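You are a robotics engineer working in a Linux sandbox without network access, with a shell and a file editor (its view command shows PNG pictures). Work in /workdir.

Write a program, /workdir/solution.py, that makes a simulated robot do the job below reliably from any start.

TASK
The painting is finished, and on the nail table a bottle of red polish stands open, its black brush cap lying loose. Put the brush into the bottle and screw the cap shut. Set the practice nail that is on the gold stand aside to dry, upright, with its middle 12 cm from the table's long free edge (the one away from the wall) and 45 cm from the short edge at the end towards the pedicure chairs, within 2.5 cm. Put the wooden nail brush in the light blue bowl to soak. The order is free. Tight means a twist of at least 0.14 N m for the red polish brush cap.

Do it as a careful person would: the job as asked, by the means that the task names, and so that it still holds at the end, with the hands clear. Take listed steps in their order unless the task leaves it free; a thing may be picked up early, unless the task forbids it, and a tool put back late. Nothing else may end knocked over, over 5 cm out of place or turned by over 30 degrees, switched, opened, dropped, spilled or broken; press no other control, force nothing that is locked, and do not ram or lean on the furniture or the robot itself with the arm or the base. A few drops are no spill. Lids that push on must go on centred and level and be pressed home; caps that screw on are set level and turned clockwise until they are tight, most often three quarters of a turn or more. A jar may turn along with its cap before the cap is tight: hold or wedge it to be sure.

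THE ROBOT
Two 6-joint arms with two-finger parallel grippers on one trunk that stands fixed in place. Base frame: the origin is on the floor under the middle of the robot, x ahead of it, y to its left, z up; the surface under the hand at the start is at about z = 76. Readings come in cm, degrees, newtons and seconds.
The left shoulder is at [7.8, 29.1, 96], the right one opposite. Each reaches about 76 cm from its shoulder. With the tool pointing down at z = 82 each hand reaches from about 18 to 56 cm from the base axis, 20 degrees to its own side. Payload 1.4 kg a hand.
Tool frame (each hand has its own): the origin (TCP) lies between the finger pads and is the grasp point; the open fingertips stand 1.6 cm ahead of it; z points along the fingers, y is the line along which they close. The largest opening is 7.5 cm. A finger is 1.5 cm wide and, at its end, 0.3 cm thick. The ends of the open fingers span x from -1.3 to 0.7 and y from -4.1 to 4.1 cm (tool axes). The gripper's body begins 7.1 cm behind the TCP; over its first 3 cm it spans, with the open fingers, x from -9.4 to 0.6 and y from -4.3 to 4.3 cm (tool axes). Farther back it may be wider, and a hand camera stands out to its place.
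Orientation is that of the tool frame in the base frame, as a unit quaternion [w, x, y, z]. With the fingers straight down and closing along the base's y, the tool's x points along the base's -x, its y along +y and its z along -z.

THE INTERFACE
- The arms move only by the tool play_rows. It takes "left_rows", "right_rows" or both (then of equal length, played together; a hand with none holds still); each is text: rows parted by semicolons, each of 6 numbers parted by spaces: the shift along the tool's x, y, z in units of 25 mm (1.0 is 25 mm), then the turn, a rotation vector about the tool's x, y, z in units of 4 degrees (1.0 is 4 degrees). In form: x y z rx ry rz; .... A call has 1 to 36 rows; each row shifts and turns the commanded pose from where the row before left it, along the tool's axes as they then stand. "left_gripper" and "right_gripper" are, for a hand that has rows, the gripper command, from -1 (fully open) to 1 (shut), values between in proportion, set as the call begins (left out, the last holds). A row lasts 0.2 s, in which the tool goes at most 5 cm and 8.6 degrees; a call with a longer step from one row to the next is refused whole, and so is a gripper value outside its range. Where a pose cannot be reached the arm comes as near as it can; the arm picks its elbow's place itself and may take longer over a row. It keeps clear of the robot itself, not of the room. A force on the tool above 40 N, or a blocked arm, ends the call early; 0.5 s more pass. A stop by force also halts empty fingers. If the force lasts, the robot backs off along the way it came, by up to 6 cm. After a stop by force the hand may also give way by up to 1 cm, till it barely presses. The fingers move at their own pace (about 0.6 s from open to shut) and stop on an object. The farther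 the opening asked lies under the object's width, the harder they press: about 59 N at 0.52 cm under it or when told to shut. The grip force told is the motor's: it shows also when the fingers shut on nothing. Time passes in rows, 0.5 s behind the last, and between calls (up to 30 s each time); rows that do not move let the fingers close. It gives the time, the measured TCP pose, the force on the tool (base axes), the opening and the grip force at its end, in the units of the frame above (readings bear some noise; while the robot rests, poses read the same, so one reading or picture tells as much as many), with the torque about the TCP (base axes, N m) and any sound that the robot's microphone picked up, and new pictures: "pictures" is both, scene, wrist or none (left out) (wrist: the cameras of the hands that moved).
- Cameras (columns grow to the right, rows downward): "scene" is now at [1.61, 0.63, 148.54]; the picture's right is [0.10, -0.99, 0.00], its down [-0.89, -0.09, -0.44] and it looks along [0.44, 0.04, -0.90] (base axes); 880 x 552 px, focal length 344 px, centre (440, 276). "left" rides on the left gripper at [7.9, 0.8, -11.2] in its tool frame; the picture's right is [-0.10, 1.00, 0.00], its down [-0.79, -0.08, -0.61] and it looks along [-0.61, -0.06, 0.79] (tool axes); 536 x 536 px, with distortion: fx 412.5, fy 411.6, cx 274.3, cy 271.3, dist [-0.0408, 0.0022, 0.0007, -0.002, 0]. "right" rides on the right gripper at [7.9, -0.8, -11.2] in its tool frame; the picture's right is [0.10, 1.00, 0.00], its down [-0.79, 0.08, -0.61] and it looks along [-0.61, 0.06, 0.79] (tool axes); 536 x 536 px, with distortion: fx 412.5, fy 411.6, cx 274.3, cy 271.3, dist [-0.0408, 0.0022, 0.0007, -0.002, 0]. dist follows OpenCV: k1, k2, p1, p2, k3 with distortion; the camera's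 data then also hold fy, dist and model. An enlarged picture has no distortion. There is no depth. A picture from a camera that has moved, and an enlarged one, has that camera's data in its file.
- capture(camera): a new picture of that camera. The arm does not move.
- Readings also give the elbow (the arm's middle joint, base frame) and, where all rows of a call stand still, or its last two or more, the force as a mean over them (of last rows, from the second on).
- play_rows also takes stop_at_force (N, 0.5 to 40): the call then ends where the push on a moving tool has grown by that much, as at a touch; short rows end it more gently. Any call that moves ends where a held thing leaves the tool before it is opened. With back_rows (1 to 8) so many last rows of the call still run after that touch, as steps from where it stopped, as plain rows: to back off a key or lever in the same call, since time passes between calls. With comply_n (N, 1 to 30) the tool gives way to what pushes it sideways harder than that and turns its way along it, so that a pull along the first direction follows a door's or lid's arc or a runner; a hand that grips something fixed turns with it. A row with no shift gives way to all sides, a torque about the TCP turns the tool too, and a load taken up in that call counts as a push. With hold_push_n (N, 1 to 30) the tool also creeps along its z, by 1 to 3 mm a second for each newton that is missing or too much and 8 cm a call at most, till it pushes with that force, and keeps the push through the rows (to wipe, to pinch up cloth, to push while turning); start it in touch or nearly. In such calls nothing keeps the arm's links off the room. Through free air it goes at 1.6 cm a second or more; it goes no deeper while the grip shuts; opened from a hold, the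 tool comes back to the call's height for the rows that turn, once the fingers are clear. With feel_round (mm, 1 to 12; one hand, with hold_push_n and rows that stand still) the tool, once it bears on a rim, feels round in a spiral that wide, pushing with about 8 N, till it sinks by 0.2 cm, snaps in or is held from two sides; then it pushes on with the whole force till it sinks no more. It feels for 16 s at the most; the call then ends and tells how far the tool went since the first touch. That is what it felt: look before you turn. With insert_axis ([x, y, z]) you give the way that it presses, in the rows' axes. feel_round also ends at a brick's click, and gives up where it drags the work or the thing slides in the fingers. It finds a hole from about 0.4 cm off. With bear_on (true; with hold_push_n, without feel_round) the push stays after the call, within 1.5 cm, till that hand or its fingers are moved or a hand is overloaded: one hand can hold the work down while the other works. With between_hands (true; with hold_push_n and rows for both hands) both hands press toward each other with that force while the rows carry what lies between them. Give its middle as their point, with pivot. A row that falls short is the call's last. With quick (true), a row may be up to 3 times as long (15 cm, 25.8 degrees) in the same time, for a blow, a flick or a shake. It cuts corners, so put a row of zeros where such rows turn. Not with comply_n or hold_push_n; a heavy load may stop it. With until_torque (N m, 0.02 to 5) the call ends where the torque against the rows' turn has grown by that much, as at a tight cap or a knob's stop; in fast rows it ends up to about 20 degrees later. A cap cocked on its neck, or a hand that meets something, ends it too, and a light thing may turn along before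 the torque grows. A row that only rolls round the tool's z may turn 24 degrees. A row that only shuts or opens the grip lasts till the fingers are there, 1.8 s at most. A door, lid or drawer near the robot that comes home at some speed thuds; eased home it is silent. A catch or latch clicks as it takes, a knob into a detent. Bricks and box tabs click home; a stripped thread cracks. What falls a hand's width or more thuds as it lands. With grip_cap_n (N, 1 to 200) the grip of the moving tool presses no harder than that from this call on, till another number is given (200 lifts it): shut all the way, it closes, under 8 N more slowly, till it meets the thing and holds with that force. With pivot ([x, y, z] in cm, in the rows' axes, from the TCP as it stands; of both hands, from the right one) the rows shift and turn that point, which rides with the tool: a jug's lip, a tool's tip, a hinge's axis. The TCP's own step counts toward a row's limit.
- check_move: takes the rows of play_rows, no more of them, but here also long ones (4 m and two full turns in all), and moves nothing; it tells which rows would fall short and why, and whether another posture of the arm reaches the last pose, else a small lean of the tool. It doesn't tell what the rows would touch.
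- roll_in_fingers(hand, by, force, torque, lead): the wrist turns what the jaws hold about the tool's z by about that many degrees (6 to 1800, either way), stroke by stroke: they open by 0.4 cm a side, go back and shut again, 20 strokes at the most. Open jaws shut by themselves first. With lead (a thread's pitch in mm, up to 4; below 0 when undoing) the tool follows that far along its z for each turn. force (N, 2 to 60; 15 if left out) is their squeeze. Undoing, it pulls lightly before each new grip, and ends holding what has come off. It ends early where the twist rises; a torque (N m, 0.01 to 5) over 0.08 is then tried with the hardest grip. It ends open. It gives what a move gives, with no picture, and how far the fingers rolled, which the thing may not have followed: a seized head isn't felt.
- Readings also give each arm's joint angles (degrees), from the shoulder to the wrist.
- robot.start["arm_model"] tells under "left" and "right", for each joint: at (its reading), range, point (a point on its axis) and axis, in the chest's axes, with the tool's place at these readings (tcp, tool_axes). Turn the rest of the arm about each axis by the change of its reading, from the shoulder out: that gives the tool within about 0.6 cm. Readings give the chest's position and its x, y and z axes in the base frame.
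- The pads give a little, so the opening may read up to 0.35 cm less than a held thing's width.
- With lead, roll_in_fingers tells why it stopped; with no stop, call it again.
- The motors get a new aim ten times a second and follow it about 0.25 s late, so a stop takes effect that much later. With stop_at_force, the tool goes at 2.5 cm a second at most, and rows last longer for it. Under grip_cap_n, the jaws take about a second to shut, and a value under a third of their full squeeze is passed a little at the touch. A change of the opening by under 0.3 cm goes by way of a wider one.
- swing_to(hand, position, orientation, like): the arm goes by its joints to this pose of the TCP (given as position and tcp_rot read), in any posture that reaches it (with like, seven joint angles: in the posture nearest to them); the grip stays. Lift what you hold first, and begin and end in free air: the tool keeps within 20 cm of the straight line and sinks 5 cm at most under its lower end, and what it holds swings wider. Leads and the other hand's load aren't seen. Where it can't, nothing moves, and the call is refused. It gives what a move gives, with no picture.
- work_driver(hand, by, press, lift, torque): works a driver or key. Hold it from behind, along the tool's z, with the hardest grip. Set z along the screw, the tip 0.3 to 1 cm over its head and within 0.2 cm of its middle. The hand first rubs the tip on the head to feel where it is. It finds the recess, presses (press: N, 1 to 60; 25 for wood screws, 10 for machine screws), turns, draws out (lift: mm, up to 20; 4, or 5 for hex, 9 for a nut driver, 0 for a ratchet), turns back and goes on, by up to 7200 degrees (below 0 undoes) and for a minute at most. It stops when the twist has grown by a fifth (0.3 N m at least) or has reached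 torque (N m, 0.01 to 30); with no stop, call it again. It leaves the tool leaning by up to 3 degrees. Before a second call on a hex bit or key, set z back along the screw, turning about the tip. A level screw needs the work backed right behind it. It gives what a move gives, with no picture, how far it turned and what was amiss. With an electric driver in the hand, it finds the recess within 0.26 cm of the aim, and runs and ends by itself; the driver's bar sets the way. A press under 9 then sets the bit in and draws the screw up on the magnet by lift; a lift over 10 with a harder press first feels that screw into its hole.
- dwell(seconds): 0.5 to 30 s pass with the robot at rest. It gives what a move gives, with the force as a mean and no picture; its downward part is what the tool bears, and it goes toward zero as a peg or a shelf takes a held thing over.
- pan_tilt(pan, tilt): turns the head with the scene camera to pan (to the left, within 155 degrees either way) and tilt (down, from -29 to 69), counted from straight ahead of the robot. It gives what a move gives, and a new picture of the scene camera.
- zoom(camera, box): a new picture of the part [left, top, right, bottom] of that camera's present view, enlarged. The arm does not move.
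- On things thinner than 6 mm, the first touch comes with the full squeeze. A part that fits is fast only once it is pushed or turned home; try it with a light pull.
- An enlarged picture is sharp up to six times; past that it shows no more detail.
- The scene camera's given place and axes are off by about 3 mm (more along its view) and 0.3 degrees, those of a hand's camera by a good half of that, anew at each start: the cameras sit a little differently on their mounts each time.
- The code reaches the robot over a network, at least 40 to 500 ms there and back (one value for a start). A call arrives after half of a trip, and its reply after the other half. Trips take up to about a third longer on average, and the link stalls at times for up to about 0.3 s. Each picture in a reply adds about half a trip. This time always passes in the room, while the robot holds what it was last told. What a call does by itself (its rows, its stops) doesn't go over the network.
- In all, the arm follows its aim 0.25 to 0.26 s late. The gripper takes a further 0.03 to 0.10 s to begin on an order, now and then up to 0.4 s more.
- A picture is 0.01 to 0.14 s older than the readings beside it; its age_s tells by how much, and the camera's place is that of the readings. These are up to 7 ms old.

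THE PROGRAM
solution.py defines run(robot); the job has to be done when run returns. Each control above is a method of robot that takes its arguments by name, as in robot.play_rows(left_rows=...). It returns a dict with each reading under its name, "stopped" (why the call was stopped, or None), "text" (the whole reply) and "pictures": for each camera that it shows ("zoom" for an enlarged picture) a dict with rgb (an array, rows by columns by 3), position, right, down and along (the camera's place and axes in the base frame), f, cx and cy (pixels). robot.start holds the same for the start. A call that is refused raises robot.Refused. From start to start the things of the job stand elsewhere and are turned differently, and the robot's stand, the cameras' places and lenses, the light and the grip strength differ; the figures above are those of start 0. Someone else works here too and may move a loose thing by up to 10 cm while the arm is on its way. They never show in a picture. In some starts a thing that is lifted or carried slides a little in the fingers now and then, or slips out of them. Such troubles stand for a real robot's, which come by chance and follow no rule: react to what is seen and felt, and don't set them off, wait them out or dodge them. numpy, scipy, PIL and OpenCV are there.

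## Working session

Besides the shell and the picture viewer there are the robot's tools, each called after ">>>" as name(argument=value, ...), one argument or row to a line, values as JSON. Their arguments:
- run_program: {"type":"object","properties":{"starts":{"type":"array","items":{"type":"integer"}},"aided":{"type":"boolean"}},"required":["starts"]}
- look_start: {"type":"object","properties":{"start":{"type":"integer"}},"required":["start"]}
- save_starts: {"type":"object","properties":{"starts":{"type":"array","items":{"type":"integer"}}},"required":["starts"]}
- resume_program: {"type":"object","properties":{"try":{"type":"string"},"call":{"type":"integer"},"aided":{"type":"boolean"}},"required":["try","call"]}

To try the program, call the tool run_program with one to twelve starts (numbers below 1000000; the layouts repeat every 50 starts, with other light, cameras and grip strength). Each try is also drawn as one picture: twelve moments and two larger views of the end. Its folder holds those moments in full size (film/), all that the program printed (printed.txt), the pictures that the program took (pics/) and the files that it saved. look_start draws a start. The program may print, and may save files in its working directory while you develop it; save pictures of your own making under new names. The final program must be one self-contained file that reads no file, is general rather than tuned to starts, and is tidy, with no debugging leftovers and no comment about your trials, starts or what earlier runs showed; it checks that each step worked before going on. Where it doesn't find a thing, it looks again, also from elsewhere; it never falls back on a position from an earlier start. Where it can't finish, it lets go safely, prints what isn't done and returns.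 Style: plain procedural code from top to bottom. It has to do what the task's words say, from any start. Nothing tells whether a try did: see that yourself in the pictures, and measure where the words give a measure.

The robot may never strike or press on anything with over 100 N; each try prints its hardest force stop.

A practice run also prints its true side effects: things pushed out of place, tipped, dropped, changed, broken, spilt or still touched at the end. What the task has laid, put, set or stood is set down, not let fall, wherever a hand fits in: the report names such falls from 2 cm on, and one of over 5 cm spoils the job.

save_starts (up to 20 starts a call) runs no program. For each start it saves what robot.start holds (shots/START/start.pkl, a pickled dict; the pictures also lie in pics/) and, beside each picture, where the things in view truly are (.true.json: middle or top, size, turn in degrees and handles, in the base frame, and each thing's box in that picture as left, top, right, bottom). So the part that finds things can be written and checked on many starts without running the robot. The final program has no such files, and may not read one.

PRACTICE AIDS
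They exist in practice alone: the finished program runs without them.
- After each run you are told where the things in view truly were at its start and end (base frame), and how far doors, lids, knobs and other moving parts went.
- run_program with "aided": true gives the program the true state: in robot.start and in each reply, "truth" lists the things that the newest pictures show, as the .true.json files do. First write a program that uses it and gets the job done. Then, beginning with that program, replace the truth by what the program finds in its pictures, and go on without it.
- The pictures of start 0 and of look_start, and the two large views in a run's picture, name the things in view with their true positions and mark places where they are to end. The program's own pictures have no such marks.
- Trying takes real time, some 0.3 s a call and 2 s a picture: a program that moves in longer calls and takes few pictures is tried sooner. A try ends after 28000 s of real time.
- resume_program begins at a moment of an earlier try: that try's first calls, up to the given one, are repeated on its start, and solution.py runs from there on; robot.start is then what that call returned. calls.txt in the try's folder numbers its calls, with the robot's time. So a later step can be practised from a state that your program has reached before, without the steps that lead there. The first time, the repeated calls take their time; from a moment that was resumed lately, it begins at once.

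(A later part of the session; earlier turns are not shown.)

```bash
cd /workdir; cat src/c_see.py src/d_map.py
```

```text
# ---------------------------------------------------------------- shapes and colours of the things

def rings(*profile):
    """Points of a solid of revolution about z, from (radius, height) pairs."""
    return np.vstack([radius * heading(np.arange(0.0, 360, 10)) + height * UP for radius, height in profile])


def rounded_block(length, width, *profile):
    """Points of a block with rounded corners, from (inset, height) pairs."""
    corner = rings(*[(1.25 - inset, height) for inset, height in profile])[::3]
    return np.vstack([corner + [a * (length / 2 - 1.25), b * (width / 2 - 1.25), 0] for a in (-1, 1) for b in (-1, 1)])


NECK_TOP, CAP_SEAT, STEM_LENGTH, CAP_SLANT = 4.9, 4.35, 3.2, 5.0
POLISH = rings((1.44, 2.4))
POLISH_BODY = rings((1.6, 0.15), (1.6, 2.05), (1.44, 2.25))
CAP_BODY = rings((1.08, 0), (1.08, 1.15), (0.85, 3.45), (0.7, 3.6))
CAP_STEM = rings((0.12, 0), (0.12, -1.8))
CAP_BRISTLES = rings((0.15, -1.8), (0.25, -2.75), (0.2, -STEM_LENGTH))
BOTTLE_BODY = rings((1.72, 0), (1.72, 3.2))
BOWL_WALL = rings((3.5, 0), (6.4, 2.0), (7.1, 5.6), (6.2, 5.6))
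# A thing's convex parts: colour, points, and the shares of the outline and of the inside that usually show it.
# Its origin is under its middle; the cap's is in its opening.
PARTS = {
    "pink bottle": [("pink", POLISH, 0.4, 0.4)],
    "coral bottle": [("coral", POLISH, 0.4, 0.4)],
    "capped bottle": [("black", CAP_BODY + 4.2 * UP, 0.7, 0.4), ("red", POLISH, 0.2, 0.25)],
    "bottle": [("red", POLISH, 0.55, 0.4), ("dark", rings((0.76, 4.85)), 0.7, 0.1)],
    "cap": [("black", CAP_BODY, 0.85, 0.4), ("red", CAP_BRISTLES, 0.7, 0.3)],
    "stand": [("gold", rings((1.88, 0), (1.9, 0.45), (1.75, 0.6)), 0.6, 0.4)],
    "brush": [("wood", rounded_block(9.5, 3.6, (0.2, 1.4), (0, 1.8), (0, 2.9), (0.45, 3.4)), 0.6, 0.4)],
    "bowl": [("blue", rings((6.95, 5.5)), 0.7, 0.4)],
}
SHUT_BOTTLES = {"capped bottle", "pink bottle", "coral bottle"}
BOTTLES = SHUT_BOTTLES | {"bottle"}
# Convex solids that hold each thing whole, for keeping clear of it.
SOLIDS = {
    "bottle": [BOTTLE_BODY, rings((0.8, 3.2), (0.8, NECK_TOP))],
    "cap": [CAP_BODY, CAP_STEM, CAP_BRISTLES],
    "stand": [rings((1.9, 0), (1.9, 0.6)), rings((1.2, 0.6), (1.2, 2.7))],
    "brush": [rounded_block(9.5, 3.6, (0, 0), (0, 3.4))],
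    "bowl": [BOWL_WALL],
    **dict.fromkeys(SHUT_BOTTLES, [BOTTLE_BODY, rings((1.1, 3.2), (1.1, 7.8))]),
}


def resting_pose(name, x, y, yaw=0.0):
    """The pose of a thing at rest on the table; the cap lies with its brush towards yaw."""
    if name == "cap":
        return spun(pose_at([x, y, TABLE_Z + 1.19], turn([0, -90 - CAP_SLANT, 0])), yaw)
    return pose_at([x, y, TABLE_Z], turn(yaw * UP))


def log_colours(picture):
    """Red and blue against green, and brightness, as logarithms."""
    level = np.log(cv2.GaussianBlur(picture["rgb"].astype(np.float32), (0, 0), 0.8) + 8)
    return np.stack([level[..., 0] - level[..., 1], level[..., 2] - level[..., 1], level.max(2)], -1)


def common_tint(colours, start=None):
    """The colour that most of the brighter ones among these share, or the like one nearest to start."""
    colours = colours[colours[:, 2] >= np.percentile(colours[:, 2], 95) - 0.5]
    if start is None:
        counts, reds, blues = np.histogram2d(colours[:, 0], colours[:, 1], 50, [[-0.4, 0.6], [-0.7, 0.3]])
        i, j = np.unravel_index(ndimage.uniform_filter(counts, 3).argmax(), counts.shape)
        start = [reds[i] + 0.01, blues[j] + 0.01]
    tint = np.r_[start[:2], np.median(colours[:, 2])]
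    for _ in range(2):
        near = np.linalg.norm(colours[:, :2] - tint[:2], axis=1) < 0.04
        if near.sum() > 30:
            tint = np.median(colours[near], 0)
    return tint


def tinted(world, camera, picture):
    """The picture with its colours told against the table top's, which takes out light and colour cast."""
    colours = log_colours(picture)
    if camera not in world["tints"]:
        rows, columns = np.indices(colours.shape[:2])[:, ::6, ::6].reshape(2, -1)
        ground = on_table(picture, np.c_[columns, rows])
        near = np.hypot(*ground[:, :2].T) < 80 if world["table"] is None else table_margin(world, ground) > 0
        world["tints"][camera] = common_tint(colours[rows[near], columns[near]])
    colours -= common_tint(colours[::4, ::4].reshape(-1, 3), world["tints"][camera])
    clipped = (picture["rgb"][..., 0] > 248) & (picture["rgb"][..., 2] < 240)
    colours[clipped, 0] = np.maximum(colours[clipped, 0], 0)
    return {**picture, "colours": colours}


def paint(picture, colour):
    """How surely each pixel has this colour: above zero inside, below zero outside."""
    if colour not in picture:
        red, blue, light = np.moveaxis(picture["colours"], 2, 0)
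        tests = {
            "table": lambda: [0.045 - abs(red), 0.05 - abs(blue + 0.01), (light + 0.65) / 3],
            "towel": lambda: [red - 0.01, 0.14 - red, -0.04 - blue, (light + 0.65) / 3],
            "red": lambda: [red - 0.33, 2 * (blue - 0.04 * red), 2 * (0.46 * red - blue)],
            "reddish": lambda: [red - 0.3],
            "pink": lambda: [red - 0.25, 2 * (blue - 0.48 * red)],
            "coral": lambda: [red - 0.36, 2 * (0.02 * red - blue), 2 * (blue + 0.4 * red)],
            "gold": lambda: [-0.24 - blue, -2 * red - blue, 4 * (red - 0.06)],
            "wood": lambda: [2 * (red - 0.09), -0.6 * red - blue, blue + 1.9 * red, 0.36 - red],
            "blue": lambda: [2 * (-0.08 - red), red + 0.32, blue - 0.02, 0.3 - blue, (light + 0.7) / 3],
            "dark": lambda: [0.55 - np.exp(light), 0.5 - red],
            "black": lambda: [0.42 - np.exp(light), 0.3 - abs(red), blue + 0.2],
        }
        picture[colour] = np.min(tests[colour](), 0).astype(np.float32)
    return picture[colour]


def sample(image, pixels):
    return cv2.remap(image, pixels.astype(np.float32), None, cv2.INTER_LINEAR, borderMode=cv2.BORDER_REPLICATE)


def outline_edges(picture, colour, points, reach):
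    """Probe round a convex part's outline for the edge of its colour, within reach cm.

    Gives the probes as blends of the points, their outward directions in cm per pixel,
    the pixels of the edge, and at which probes it was found."""
    pixels = project(picture, points)
    hull = cv2.convexHull(pixels.astype(np.float32), returnPoints=False)[:, 0]
    sides = pixels[np.roll(hull, -1)] - pixels[hull]
    run = np.r_[0, np.cumsum(np.linalg.norm(sides, axis=1))]
    index, share = np.divmod(np.interp((np.arange(64) + 0.5) / 64 * run[-1], run, np.arange(len(run))), 1)
    index = index.astype(int) % len(hull)
    blends = np.zeros((64, len(points)))
    blends[np.arange(64), hull[index]] = 1 - share
    blends[np.arange(64), np.roll(hull, -1)[index]] += share
    outward = unit(sides[index][:, ::-1] * [1, -1] + 1e-9)
    scale = picture["f"] / max((points.mean(0) - picture["position"]) @ picture["along"], 1.0)
    steps = np.linspace(-1, 1, 41) * max(reach * scale, 2.5)
    probes = blends @ pixels
    values = sample(paint(picture, colour), probes[:, None] + steps[:, None] * outward[:, None])
    crossing = (values[:, :-1] > 0) & (values[:, 1:] <= 0)
    at = steps[:-1] + (steps[1] - steps[0]) * values[:, :-1] / np.maximum(values[:, :-1] - values[:, 1:], 1e-6)
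    at = np.where(crossing, at, 1e4)
    nearest = at[np.arange(64), abs(at).argmin(1)]
    return blends, outward / scale, probes + nearest[:, None] * outward, crossing.any(1) & in_frame(picture, probes)


def fit_outline(pictures, parts, pose_of, start, leeway, reaches=(1.0, 0.6, 0.3, 0.2, 0.15)):
    """Adjust the numbers of a pose until the parts' outlines lie on the pictures' colour edges.

    Gives the numbers, and for each picture and part the share of its outline that was found."""
    start = np.array(start, float)
    numbers = start.copy()
    for reach in reaches:
        probes = [(picture, points, outline_edges(picture, colour, placed(points, pose_of(numbers)), reach))
                  for picture in pictures for colour, points, *_ in parts]

        def misses(trial):
            pose = pose_of(trial)
            return [((project(picture, blends[found] @ placed(points, pose)) - edge[found]) * outward[found]).sum(1)
                    for picture, points, (blends, outward, edge, found) in probes]

        miss = np.concatenate(misses(numbers))
        slopes = np.stack([(np.concatenate(misses(numbers + 0.02 * step)) - miss) / 0.02
                           for step in np.eye(len(numbers))], 1)
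        prior = np.diag((0.15 / np.array(leeway, float)) ** 2)
        change = np.zeros(len(numbers))
        for _ in range(5):
            weighted = slopes.T / (1 + ((miss + slopes @ change) / (0.25 * reach)) ** 2)
            change = np.linalg.solve(weighted @ slopes + prior, prior @ (start - numbers) - weighted @ miss)
        numbers = numbers + change
    shares = [(abs(miss) < 0.8 * reaches[-1]).sum() / 64 for miss in misses(numbers)]
    return numbers, np.reshape(shares, (len(pictures), len(parts)))


def silhouette(picture, solids, grow=0.0):
    mask = np.zeros(picture["rgb"].shape[:2], np.uint8)
    for points in solids:
        depths = (points - picture["position"]) @ picture["along"]
        if depths.min() > 1:
            hull = cv2.convexHull(np.round(project(picture, points)).astype(np.int32))
            cv2.fillConvexPoly(mask, hull, 1)
            cv2.polylines(mask, [hull], True, 1, 1 + int(2 * grow * picture["f"] / depths.mean()))
    return mask > 0


def fit_resting(picture, name, place):
    """Fit a thing that rests near a place (x, y, yaw); gives the place and how well it fits, about 1 at best."""
    parts = PARTS[name]
    size = 2.0 if name == "bowl" else 1.3 if name == "brush" else 1.0
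    place, shares = fit_outline([picture], parts, lambda numbers: resting_pose(name, *numbers), place, [3, 3, 40],
                                size * np.array([1.5, 1.0, 0.6, 0.3, 0.2, 0.15]))
    fits = []
    for share, (colour, points, usual_share, usual_fill) in zip(shares[0], parts):
        inside = silhouette(picture, [placed(points, resting_pose(name, *place))])
        fill = (paint(picture, colour)[inside] > 0).sum() / max(inside.sum(), 1)
        fits.append(share / usual_share * min(1.0, fill / usual_fill))
        note("    part", name, colour, place, share, fill, level=3)  # DEBUG
    return place, min(fits)


def blobs(picture, colour, height, least, most):
    """Patches of a colour whose areas lie between these bounds, each as points at this height."""
    count, labels, stats, _ = cv2.connectedComponentsWithStats((paint(picture, colour) > 0).astype(np.uint8))
    found = []
    for label in 1 + np.flatnonzero(stats[1:, 4] > 12):
        left, top, width, rows, area = stats[label]
        pixels = np.argwhere(labels[top:top + rows, left:left + width] == label)[::1 + area // 400, ::-1]
        points = on_table(picture, pixels + [left, top], height)
        if least < area * ((points.mean(0) - picture["position"]) @ picture["along"] / picture["f"]) ** 2 < most:
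            found.append(points)
    return found


def first_guesses(picture, name):
    if name == "cap":
        stems = [stem.mean(0) for stem in blobs(picture, "red", 1.3, 0.25, 14)]
        bodies = [body.mean(0) for body in blobs(picture, "black", 1.1, 3, 22)]
        return [[*(body + 1.75 * unit(stem - body))[:2], bearing(stem - body)]
                for body in bodies for stem in stems if 2 < np.linalg.norm(stem - body) < 7]
    height, least, most = {"stand": (0.4, 1.5, 16), "brush": (2.6, 10, 55), "bowl": (5.5, 25, 260),
                           "capped bottle": (6.1, 3, 14)}.get(name, (1.8, 2.5, 16))
    guesses = []
    for points in blobs(picture, PARTS[name][0][0], height, least, most):
        along = np.linalg.eigh(np.cov(points[:, :2].T))[1][:, 1]
        guesses.append([*points.mean(0)[:2], bearing(along) if name == "brush" else 0.0])
    return guesses


def find_thing(world, pictures, name):
    """The place (x, y, yaw) where a thing fits best in these pictures and how well, or None and 0."""
    fits = [fit_resting(picture, name, guess) for picture in pictures for guess in first_guesses(picture, name)
            if table_margin(world, np.array(guess)) > -1 and np.hypot(*guess[:2]) < 90]
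    taken = np.reshape([place for other, place in world["things"].items() if other in SHUT_BOTTLES], (-1, 3))
    return max([fit for fit in fits if (distance(taken, fit[0]) > 2).all()], key=lambda fit: fit[1], default=(None, 0.0))


# ---------------------------------------------------------------- the table

def table_margin(world, points):
    """How far inside the table's edges points lie."""
    table = world["table"]
    local = (points[..., :2] - table["corner"]) @ table["axes"]
    return np.minimum(local, table["size"] - local).min(-1)


def fit_table(pictures):
    """The table top as a corner, two axes and a size.

    The corner joins the free long edge and the short edge towards the pedicure chairs, which is the
    left one for someone who faces the wall. The axes run from it to the wall and along the free edge."""
    corner, shape, scale = np.array([-50.0, -160.0]), (600, 960), 3
    top = np.zeros(shape, bool)
    for picture in pictures:
        pixels = project(picture, grid_points(corner, shape, scale))
        top |= in_frame(picture, pixels) & (sample(paint(picture, "table"), pixels) > 0)
    labels, count = ndimage.label(ndimage.binary_opening(top, iterations=2))
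    if not count:
        return None
    top = labels == 1 + np.bincount(labels.ravel())[1:].argmax()
    points = corner + np.argwhere(top & ~ndimage.binary_erosion(top)) / scale
    box = cv2.boxPoints(cv2.minAreaRect(points.astype(np.float32)))
    inward = unit(min(box[1] - box[0], box[2] - box[1], key=np.linalg.norm))
    inward = inward * np.sign(inward @ box.mean(0))
    for band in (4.0, 1.5, 1.0):
        depth = points @ inward
        edge = points[depth < np.percentile(depth, 1) + band]
        across = np.linalg.eigh(np.cov(edge.T))[1][:, 0]
        inward = across * np.sign(across @ inward)
    axes = np.array([inward, [inward[1], -inward[0]]]).T
    local = points @ axes
    eye = pictures[0]["position"]
    front = np.median(edge @ inward)
    front += (front - eye[:2] @ inward) * TOP_THICKNESS / (eye[2] - TABLE_Z)  # the edge's face shows below it
    start = np.array([front, np.sort(local[:, 1])[15]])
    return {"corner": axes @ start, "axes": axes, "size": local.max(0) - start}


# ---------------------------------------------------------------- what is in the way

CELL, MAP_CORNER, MAP_SHAPE, MAP_LEVELS = 0.5, np.array([-40.0, -115.0]), (270, 460), 36
PLATE, PLATE_HEIGHT = np.array([[-8, -41], [-8, 41], [16, 41], [16, -41]]), 13.5  # the arms stand on it
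# A finger's cross-sections in the tool frame: z, its least x, and its thickness.
FINGER = np.array([(-7.1, -9.6, 2.8), (-5.7, -9.6, 2.6), (-4, -5.2, 2.3), (-2, -3.5, 1.5), (0, -2, 0.75), (1.6, -0.7, 0.3)])


def cell_of(points):
    return np.clip(np.round((points[..., :2] - MAP_CORNER) / CELL), 0, np.array(MAP_SHAPE) - 1).astype(np.int32)


def solids_of(name, place):
    return [placed(points, resting_pose(name, *place)) for points in SOLIDS[name]]


def clutter_heights(world, views):
    """How high anything but the known things may stand on each cell, judged by what it hides of the table."""
    ground = grid_points(MAP_CORNER, MAP_SHAPE, 1 / CELL)
    masks = []
    for view in views:
        hidden = (paint(view, "table") < 0) & (paint(view, "towel") < 0)
        for name, place in world["things"].items():
            hidden &= ~silhouette(view, solids_of(name, place), 0.7)
        masks.append(ndimage.binary_opening(ndimage.binary_closing(hidden), iterations=2).astype(np.float32))
    heights, blocked = np.zeros(MAP_SHAPE), table_margin(world, ground) > 1.5
    for level in range(28):
        for view, mask in zip(views, masks):
            blocked &= sample(mask, project(view, ground + level * CELL * UP)) > 0.5
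        heights += CELL * blocked
    labels, count = ndimage.label(heights > 0)
    index = np.arange(count + 1)
    areas = ndimage.sum(heights > 0, labels, index) * CELL ** 2
    eye = views[0]["position"]
    steepness = (eye[2] - TABLE_Z) / np.maximum(np.linalg.norm(ground[..., :2] - eye[:2], axis=2), 1)
    tallest = np.clip(ndimage.maximum(heights, labels, index)[labels] - 2.5 * steepness, 2.8, 11)
    return np.clip(heights + 1, 2.8, tallest) * (areas[labels] > 3)


def footprint(points):
    mask = np.zeros(MAP_SHAPE, np.uint8)
    return cv2.fillConvexPoly(mask, cv2.convexHull(np.ascontiguousarray(cell_of(points)[:, ::-1])), 1) > 0


def free_space(world, *leave_out):
    """For each level and cell, how far it is to the nearest thing but those named."""
    things = {name: place for name, place in world["things"].items() if name not in leave_out}
    heights = np.maximum(world["clutter"], PLATE_HEIGHT * footprint(PLATE))
    for name in things.keys() - {"bowl"}:
        for points in solids_of(name, things[name]):
            heights = np.maximum(heights, (points[:, 2].max() - TABLE_Z) * footprint(points))
    levels = CELL * np.arange(MAP_LEVELS)[:, None, None]
    free = heights <= levels
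    if "bowl" in things:
        radii = distance(grid_points(MAP_CORNER, MAP_SHAPE, 1 / CELL), things["bowl"])
        free &= (radii > np.interp(levels, [0, 2, 5.5, 6], [4.5, 6.4, 7.0, 0])) | ((radii < 5.6) & (levels > 1))
    aside = CELL * np.array([cv2.distanceTransform(level.astype(np.uint8), cv2.DIST_L2, 5) for level in free]).clip(0, 40)
    space = aside.copy()
    for above in range(1, 8):
        space[above:] = np.minimum(space[above:], np.hypot(aside[:-above], above * CELL))
    return space - CELL / 2


def clearance(space, points):
    """The least distance of each set of points from the things on the table."""
    cells = cell_of(points)
    levels = np.clip(np.round((points[..., 2] - TABLE_Z) / CELL), 0, MAP_LEVELS - 1).astype(int)
    return space[levels, cells[..., 0], cells[..., 1]].min(-1)


def box_points(x, y, z, step=1.5):
    spans = [np.linspace(a, b, int(np.ceil(abs(b - a) / step)) + 1) for a, b in (x, y, z)]
    points = np.stack(np.meshgrid(*spans), -1).reshape(-1, 3)
    return points[((points == points.min(0)) | (points == points.max(0))).any(1)]


def skin_points(name):
    """Points all over a thing, in its own frame."""
    skins = []
    for points in SOLIDS[name]:
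        widest = points[np.hypot(*points[:, :2].T).argmax(), 2]
        outline = points[points[:, 2] == widest][::2] * [1, 1, 0]
        outline = np.vstack([outline * [share, 1, 1] for share in ((1, 0.6, 0.2) if name == "brush" else (1,))])
        skins += [outline + height * UP for height in np.linspace(points[:, 2].min(), points[:, 2].max(), 3)]
    return np.vstack(skins)


def hand_points(hand, width):
    """Points on the fingers, the gripper's body, its camera and the wrist, in the tool frame."""
    camera = 0.85 * SIDE[hand]
    parts = [box_points((-9.6, 0.6), (-4.5, 4.5), (-10.1, -7.1), 2.3),
             box_points((7.3, 10.1), (camera - 1.4, camera + 1.4), (-13.7, -10.9)),
             box_points((1, 6), (camera, camera), (-12.4, -12.4)),
             rings((3.3, -13), (5, -16), (5, -20))[::3] - [CRANK, 0, 0]]
    for z in (-8.8, -7.1, -5.7, -4, -2.6, -1.3, 0, 0.8, 1.6):
        least, thick = np.interp(z, FINGER[:, 0], FINGER[:, 1]), np.interp(z, FINGER[:, 0], FINGER[:, 2])
        parts += [box_points((least, 0.7), (side * width / 2, side * (width / 2 + thick)), (z, z)) for side in (1, -1)]
    return np.vstack(parts)


def hand_cloud(hand, poses, points):
    """Where points of the tool frame lie at these poses, along with the motor that juts out from the wrist."""
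    _, pivots, hinges = forward(hand, inverse(hand, poses)[0])
    across, outward = hinges[:, 3], SIDE[hand] * hinges[:, 4]
    motor = pose_at(pivots[:, 4], np.stack([across, np.cross(outward, across), outward], -1))
    return np.concatenate([placed(points, poses), placed(rings((3.8, 4), (3.8, 7), (3.8, 9.8))[::3], motor)], 1)
```

```bash
cd /workdir; cat src/e_plan.py src/f_survey.py
```

```text
# ---------------------------------------------------------------- choosing grasps and ways

TURNS = np.arange(0.0, 360, 15)
# How each thing is taken: the point that the fingers aim at, their opening, the bounds of its width,
# the squeeze in newtons, and in how many of the turns it is the same to them.
HOLDS = {
    "cap": dict(point=[0, 0, 1.1], opening=3.8, widths=(1.6, 2.5), squeeze=50, alike=1),
    "stand": dict(point=[0, 0, 1.0], opening=5.2, widths=(3.1, 4.1), squeeze=20, alike=len(TURNS)),
    "brush": dict(point=[0, 0, 2.3], opening=7.0, widths=(2.8, 5.2), squeeze=25, alike=2),
    **dict.fromkeys(BOTTLES, dict(point=[0, 0, 2.0], opening=4.9, widths=(2.9, 3.8), squeeze=45, alike=len(TURNS))),
}
# Yaws, rolls and distances from the middle, for a long thing that lies awkwardly.
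SKEWS = {"cap": ([0, 180, -22, 22, 158, 202], [0, -12, 12], [0]),
         "brush": ([0, -15, 15, -30, 30], [0, -12, 12, -24, 24], [0, 2.5, 4.2])}
LEAVING = 5.4  # the fingers open no wider than this to let go
TOUCH = 0.2  # how far the tool is sent beyond what it is to touch
CAP_LEAN = -33  # with this lean the cap can be brought upright without the camera meeting the table


def grasps_of(name):
    """Poses of the tool in a thing's own frame, and the yaw, lean, roll and distance from the middle of each."""
    hold, rest = HOLDS[name], resting_pose(name, 0, 0)
    leans = [CAP_LEAN] * (name == "cap") + [-15, 0, 15, 28, 38, 45, 51]
    yaws, rolls, offsets = SKEWS.get(name, [[0]] * 3)
    kinds = np.array(list(itertools.product(yaws, leans, rolls, offsets)), float)
    poses = pose_at(placed(hold["point"] - kinds[:, 3:] * [1, 0, 0], rest), tool_axes(*kinds.T[:3]))
    points = hand_points("left", hold["opening"])
    sunk = np.maximum(TABLE_Z - placed(points, poses)[..., 2].min(1), 0)
    poses = shifted(poses, (sunk / poses[:, 2, 2])[:, None] * poses[:, :3, 2])
    if name == "brush":  # a skewed hand has to come down with a finger on either side of it
        x, y, z = np.moveaxis(placed(points, poses), -1, 0)
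        beside = (abs(x) < 5) & (z < TABLE_Z + 3.4)
        across = np.sign(points[:, 1])
        left, right = [np.where(beside & (across == side), side * y, 4).min(1) for side in (1, -1)]
        fits = left + right > 4.7
        poses, kinds = shifted(poses, np.outer(right - left, [0, 0.5, 0]))[fits], kinds[fits]
    return np.linalg.inv(rest) @ poses, kinds


def pose_costs(world, hand, poses, width, space):
    """How awkward each pose of the tool is: by the joints' play, the room round it and any setback there."""
    flat = poses.reshape(-1, 4, 4)
    costs = np.full(len(flat), np.inf)
    hopeful = np.flatnonzero(inverse(hand, flat)[1] > -8)
    points = hand_points(hand, width)
    for first in range(0, len(hopeful), 1000):
        some = hopeful[first:first + 1000]
        spare = joints_for(world, hand, flat[some])[1]
        clear = clearance(space, hand_cloud(hand, flat[some], points))
        costs[some] = np.where((spare > 3) & (clear > 0.4), 25 / spare.clip(3, 30) + 3 / clear.clip(0.4, 4), np.inf)
    for mishap in world[hand]["mishaps"]:
        costs += 3 * ((abs(flat - mishap)[:, :3, :3].max((1, 2)) < 0.15) & (distance(origin(flat), origin(mishap)) < 2.5))
    return costs.reshape(poses.shape[:-2])


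def drying_place(world):
    return world["table"]["corner"] + world["table"]["axes"] @ [12, 45]


def free_spots(world, space, start, end, room=7.5, most=20):
    """Bare places on the table with room round them, those with the least detour first."""
    ground = grid_points(MAP_CORNER, MAP_SHAPE, 1 / CELL)
    clear = np.min([space[0], CELL * ndimage.distance_transform_edt(world["bare"]) + 1,
                    table_margin(world, ground) - 1.5, distance(ground, drying_place(world))], 0)
    step = int(room / 0.75)
    spots = ground[::step, ::step][clear[::step, ::step] > room]
    detours = distance(spots, start) + distance(spots, end)
    order = np.argsort(detours)[:most]
    return spots[order], detours[order]


def grip_costs(world, name, place, space):
    """How awkward a thing at this place is to grip: by hand, turn of the thing that changes nothing, and grasp."""
    hold = HOLDS[name]
    sources = spun(resting_pose(name, *place), TURNS[::len(TURNS) // hold["alike"]])
    poses = sources[:, None] @ grasps_of(name)[0]
    return sources, np.array([pose_costs(world, hand, poses, hold["opening"], space) for hand in SIDE])


def plan_room(world, name):
    """If a bottle hems a thing in: that bottle, and hand, source, grasp and target for easing it aside."""
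    things = world["things"]
    best, plan = grip_costs(world, name, things[name], free_space(world, name))[1].min() - 6, None
    for other in sorted(things.keys() & BOTTLES - world["eased"] - {name}):
        if best < 4 or distance(things[other], things[name]) > 14:
            continue
        space = free_space(world, other)
        sources, take = grip_costs(world, other, things[other], space)
        for step in 3.5 * heading(TURNS[::2]):
            if clearance(space, skin_points(other) + origin(sources[0]) + step) < 1:
                continue
            both = take + grip_costs(world, other, things[other] + step, space)[1]
            after = {**world, "things": {**things, other: things[other] + step}}
            cost = both.min() / 2 + grip_costs(after, name, things[name], free_space(after, name))[1].min()
            if cost < best:
                side, source, grasp = np.unravel_index(both.argmin(), both.shape)
                best, plan = cost, (other, list(SIDE)[side], sources[source], grasps_of(other)[0][grasp],
                                    shifted(sources[source], step))
                note(" room", other, step, both.min(), cost)  # DEBUG
    return plan


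def plan_carry(world, name, targets, into=None):
    """The hand, its pose at the grasp, where the thing is to go, and whether that is one of the targets.

    Otherwise it is a stop from which the other hand or another grasp gets it there more easily."""
    grasps, kinds = grasps_of(name)
    hold, space = HOLDS[name], free_space(world, name)
    width = min(hold["opening"], LEAVING)

    def costs(poses, chosen, room=space):
        """By hand, pose of the thing and grasp."""
        table = np.full((2, *poses.shape[:-2], len(grasps)), np.inf)
        for row, hand, some in zip(table, SIDE, np.broadcast_to(chosen, (2, len(grasps)))):
            row[..., some] = pose_costs(world, hand, poses[..., None, :, :] @ grasps[some], width, room)
        return table

    dislike = (wrap(2 * kinds[:, 0]) / 30) ** 2 + ((kinds[:, 1:] / [50, 10, 2]) ** 2).sum(1)
    turns = TURNS.reshape(hold["alike"], -1).T
    sources, take = grip_costs(world, name, world["things"][name], space)
    take = take + dislike
    taken = np.isfinite(take.min(1)) & (take.min(1).argsort(1).argsort(1) < 12)
    last = (kinds == [180, CAP_LEAN, 0, 0]).all(1) if name == "cap" else (taken | (dislike < 1)) & (kinds[:, 3] == 0)
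    put = costs(targets, last, free_space(world, name, into))
    direct = take.min(1) + put.min(1)
    spots, detours = free_spots(world, space, origin(sources[0]), origin(targets[0]))
    if direct.min() > 9 and len(spots):
        stops = np.array([spun(resting_pose(name, *spot[:2]), alike) for spot in spots for alike in turns])
        rest = costs(stops, taken | last)
        onward = (rest.min(2) + dislike + put.min(1)[:, None]).min((0, 2)).clip(0, 50)
        total = take.min(1)[:, None] + rest.min(2) + (onward + 0.03 * detours.repeat(len(turns)))[:, None]
        note("plan", name, direct.min(), total.min(), take.min((1, 2)), put.min((1, 2)))  # DEBUG
        if total.min() < direct.min():
            side, stop, grasp = np.unravel_index(total.argmin(), total.shape)
            source, target = sources[take[side, :, grasp].argmin()], stops[stop, rest[side, stop, :, grasp].argmin()]
            note(" relay", list(SIDE)[side], kinds[grasp], origin(target), onward[stop])  # DEBUG
            return list(SIDE)[side], source, grasps[grasp], target, False
    if np.isinf(direct.min()):
        raise RuntimeError("neither hand can get at the " + name)
    side, grasp = np.unravel_index(direct.argmin(), direct.shape)
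    source, target = sources[take[side, :, grasp].argmin()], targets[put[side, :, grasp].argmin()]
    note(" direct", name, list(SIDE)[side], kinds[grasp], direct.min())  # DEBUG
    return list(SIDE)[side], source, grasps[grasp], target, True


def lifted_way(hand, way, points, space, tops, floor):
    """The way raised until the points clear everything and keep above floor, and what it costs.

    Tops tells how high the things reach with each further quarter of a cm as a margin."""
    cloud = hand_cloud(hand, way, points)
    under, cells = cloud[..., 2].min(1), cell_of(cloud)
    lift = np.maximum(TABLE_Z + floor - under, 0)
    run = np.r_[0, np.cumsum(distance(cloud[1:], cloud[:-1]).max(1))]
    first, last = clearance(space, (cloud + lift[:, None, None] * UP)[[0, -1]])
    margin = np.minimum(first + 0.12 * run, last + 0.12 * (run[-1] - run)) - 0.3
    top = tops[np.clip(4 * margin, 0, len(tops) - 1).astype(int)[:, None], cells[..., 0], cells[..., 1]]
    height = ndimage.maximum_filter1d(under + np.maximum(lift, (top - cloud[..., 2]).max(1)), 3)
    height = np.minimum(np.maximum.accumulate(height), np.maximum.accumulate(height[::-1])[::-1])
    return raised(way, height - under), height.max() + height.mean() + 0.08 * run[-1]


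def travel(world, hand, goal, floor):
    """Rise, and cross to above the goal, with the hand and its load at least floor over the table.

    A load stays over the table, and is taken round what stands between rather than high over it."""
    start, load = true_pose(world, hand), world[hand]["load"]
    joints = np.linspace(read_joints(world, hand), joints_for(world, hand, goal)[0], 33)
    direct = nudged(forward(hand, joints)[0], pose_error(world, hand, joints))
    direct[:, 2, 3] = np.linspace(start[2, 3], goal[2, 3], 33)
    points, swerves = hand_points(hand, opening(world, hand)), np.zeros((1, 3))
    if load:
        points = np.vstack([points, placed(skin_points(load["name"]), load["pose"])])
        if distance(origin(start), origin(goal)) > 6:
            swerves = np.vstack([swerves, 6 * heading(TURNS[::4]), 13 * heading(TURNS[1::3])])
    space = free_space(world)
    tops = TABLE_Z + CELL * np.array([(space < margin / 4).sum(0) for margin in range(8)])
    early = np.interp(np.arange(33), [0, 8, 24], [0, 1, 0])[:, None]
    ways = []
    for first in swerves:
        for second in swerves:
            way, cost = lifted_way(hand, shifted(direct, early * first + early[::-1] * second), points, space, tops, floor)
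            faults = max(-inverse(hand, way)[1].min() + 4, 0) + max(5 - table_margin(world, origin(way)).min(), 0) if load else 0
            ways.append((cost + 5 * faults, way))
    way = min(ways, key=lambda found: found[0])[1]
    note("  travel", hand, floor, placed(points, way)[..., 2].min(1).max() - TABLE_Z, level=1 if len(ways) > 1 else 2)  # DEBUG
    joints = joints_for(world, hand, way)[0]
    rows = np.maximum(np.linalg.norm(np.diff(origin(way), axis=0), axis=1) / (2 if load else 3.5), abs(np.diff(joints, axis=0)).max(1) / 7)
    clock = np.r_[0, np.cumsum(rows + 1e-6)]
    ticks = np.linspace(0, clock[-1], int(clock[-1]) + 2)
    rise = joints_for(world, hand, line(start, way[0], 1.5 if load else 2.5))[0]
    drive(world, hand, np.vstack([rise, np.transpose([np.interp(ticks, clock, angles) for angles in joints.T])]))
    if world[hand]["stopped"]:
        restate_aim(world, hand)


# ---------------------------------------------------------------- looking round

HIGH = 12.0  # an empty hand crosses the table at this height
FOUND = 0.5  # the least fit at which a thing counts as seen


def arm_solids(world):
    """Boxes round the upper arms and forearms."""
    cube = box_points(*[(-4.5, 4.5)] * 3, 9)
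    points = [forward(hand, read_joints(world, hand))[1] for hand in SIDE]
    return [np.vstack([arm[link] + cube, arm[link + 1] + cube]) for arm in points for link in (1, 2)]


def hold_out(world, hand, azimuth, reach, height, lean=5, yaw=0):
    """Bring the hand to a place in free air, told from its shoulder."""
    pose = pose_at(shoulder(hand) * [1, 1, 0] + reach * heading(azimuth) + (TABLE_Z + height) * UP,
                   tool_axes(azimuth + yaw, lean))
    if np.linalg.norm(origin(pose) - origin(true_pose(world, hand))) > 4:
        travel(world, hand, pose, HIGH + 2)


def park(world):
    """Turn both arms out to the sides, along the table's edge."""
    facing = 0 if world["table"] is None else bearing(world["table"]["axes"][:, 0])
    for hand, side in SIDE.items():
        hold_out(world, hand, np.clip(facing + 90 * side, -135, 135), 29, 26, 20)


def turn_head(world, pan):
    reply = world["robot"].pan_tilt(pan=float(pan), tilt=55)
    return tinted(world, "scene", reply["pictures"]["scene"])


def scene_look(world):
    return tinted(world, "scene", world["robot"].capture(camera="scene")["pictures"]["scene"])


def work_area(world):
    """Points of the table within about an arm's length."""
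    ground = grid_points(MAP_CORNER, MAP_SHAPE, 1 / CELL)[::4, ::4]
    near = np.minimum(*[distance(ground, shoulder(hand)) for hand in SIDE]) < 76
    return ground[near & (np.hypot(ground[..., 0], ground[..., 1]) < 82) & (table_margin(world, ground) > 0)]


def find_table(world):
    """Measure the table, and leave the head turned to where the work is."""
    facing = 0.0
    for _ in range(2):
        park(world)
        world["table"] = fit_table([turn_head(world, facing + pan) for pan in (0, -45, 45)])
        if world["table"] is None:
            raise RuntimeError("the table is not seen")
        facing = bearing(world["table"]["axes"][:, 0])
        if abs(facing) < 15:
            break
    turn_head(world, bearing(work_area(world).mean(0)))


def scene_tiles(world, view):
    """Enlarged pictures that together cover the work area."""
    size = np.array(view["rgb"].shape[1::-1])
    tile = size * min(view["f"] / 1100, 1)
    area = work_area(world)
    pixels = project(view, area[abs((area - area.mean(0))[:, :2] @ world["table"]["axes"][:, 1]) < 50])
    low, high = pixels.min(0).clip(0, size - tile), (pixels.max(0) - tile).clip(0, size - tile)
    lefts, tops = [np.linspace(a, b, int(np.ceil(abs(b - a) / (0.85 * c))) + 1) for a, b, c in zip(low, high, tile)]
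    for left in lefts:
        for top in tops:
            box = [int(left), int(top), int(left + tile[0]), int(top + tile[1])]
            yield tinted(world, "scene", world["robot"].zoom(camera="scene", box=box)["pictures"]["zoom"])


def note_things(world, pictures, view=None):
    """Add what these pictures show of the things not yet found; the scene view serves for a closer look."""
    things = world["things"]
    for name in PARTS:
        if name in things or (name == "capped bottle" and (not world["seated"] or {"bottle", "cap"} <= things.keys())) \
                or (name in ("bottle", "cap") and "capped bottle" in things):
            continue
        place, fit = find_thing(world, pictures, name)
        if fit > FOUND / 2 and view is not None and name in ("bottle", "capped bottle", "cap"):
            close = enlarge(world, "scene", view, [*place[:2], TABLE_Z + 3], 6)
            place, fit = fit_resting(tinted(world, "scene", close), name, place)
        if fit > FOUND:
            things[name] = place
        world.setdefault("fits", {})[name] = fit  # DEBUG
    if "capped bottle" in things:
        things.pop("bottle", None)
        things.pop("cap", None)


def look_over(world):
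    """Search the work area with the scene camera for things, and for spots to steer the hands by."""
    view = scene_look(world)
    tiles = list(scene_tiles(world, view))
    for spot in np.vstack([find_spots(tile, 130) for tile in tiles]):
        if not (distance(world["spots"], spot) < 0.4).any():
            world["spots"] = np.vstack([world["spots"], spot])
    note_things(world, tiles, view)
    return view


def look_from_hand(world, hand):
    """Pictures of the work area from several poses of a hand, which also teach the arm's faults."""
    side = SIDE[hand]
    middle = bearing(work_area(world).mean(0) - shoulder(hand))
    pictures = []
    for swing, reach, lean, yaw in ((15, 28, 5, 0), (0, 34, -10, -70), (-10, 44, 30, 0), (15, 38, 0, 60)):
        hold_out(world, hand, middle + side * swing, reach, 17, lean, side * yaw)
        pictures.append(tinted(world, hand, hand_look(world, hand)))
    park(world)
    return pictures


def all_found(world):
    things = world["things"].keys()
    return {"stand", "brush", "bowl"} <= things and ("capped bottle" in things or {"bottle", "cap"} <= things)


def draw_map(world, views):
    world["clutter"] = clutter_heights(world, views)
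    ground = grid_points(MAP_CORNER, MAP_SHAPE, 1 / CELL)
    bare = np.any([sample(paint(view, "table"), project(view, ground)) > 0 for view in views], 0)
    world["bare"] = ndimage.binary_closing(ndimage.binary_opening(bare), iterations=6)


def survey(world):
    """Find the things anew: with the arms to the sides, then ahead, then with the hands' cameras."""
    park(world)
    world["things"] = {}
    views = [look_over(world)]
    if not all_found(world):
        for hand in SIDE:
            hold_out(world, hand, 0, 44, 30, 30)
        views.append(look_over(world))
        park(world)
    for hand in SIDE:
        if not all_found(world):
            note_things(world, look_from_hand(world, hand))
    draw_map(world, views)
    note("survey", *[x for n, p in world["things"].items() for x in ("|", n, p[:2].round(1), world["fits"][n]) if n not in world.get("was", {}) or distance(p, world["was"][n]) > 0.4], "missing", [n for n in world.get("was", {}) if n not in world["things"]]); world["was"] = dict(world["things"])  # DEBUG


def check_places(world, picture):
    """Object if the picture shows bare table where a thing should stand."""
    bare = (paint(picture, "table") > 0) & ~silhouette(picture, arm_solids(world))
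    for name, place in world["things"].items():
        points = placed(PARTS[name][0][1], resting_pose(name, *place))
        depth = (points.mean(0) - picture["position"]) @ picture["along"]
        patch = cv2.distanceTransform((bare & silhouette(picture, [points])).astype(np.uint8), cv2.DIST_L2, 3).max()
        note("   bare", name, patch * depth / picture["f"], level=1 if patch * depth / picture["f"] > 0.35 else 3)  # DEBUG
        if patch * depth / picture["f"] > 0.65:
            raise RuntimeError("the %s is no longer where it was" % name)


def watch(world, hand):
    """Check the scene, and give the picture of the hand's camera."""
    check_places(world, scene_look(world))
    return tinted(world, hand, hand_look(world, hand))


def find_again(world, picture, name):
    """How far a hand's picture shows a thing from where it is thought to be."""
    place, fit = fit_resting(picture, name, world["things"][name])
    shift = (place - world["things"][name]) * [1, 1, 0]
    note("  again", name, place - world["things"][name], fit, picture["spots"])  # DEBUG
    if fit < FOUND / 2 or np.linalg.norm(shift) > 1.5:
        raise RuntimeError("the %s is not where it was seen" % name)
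    return shift
```

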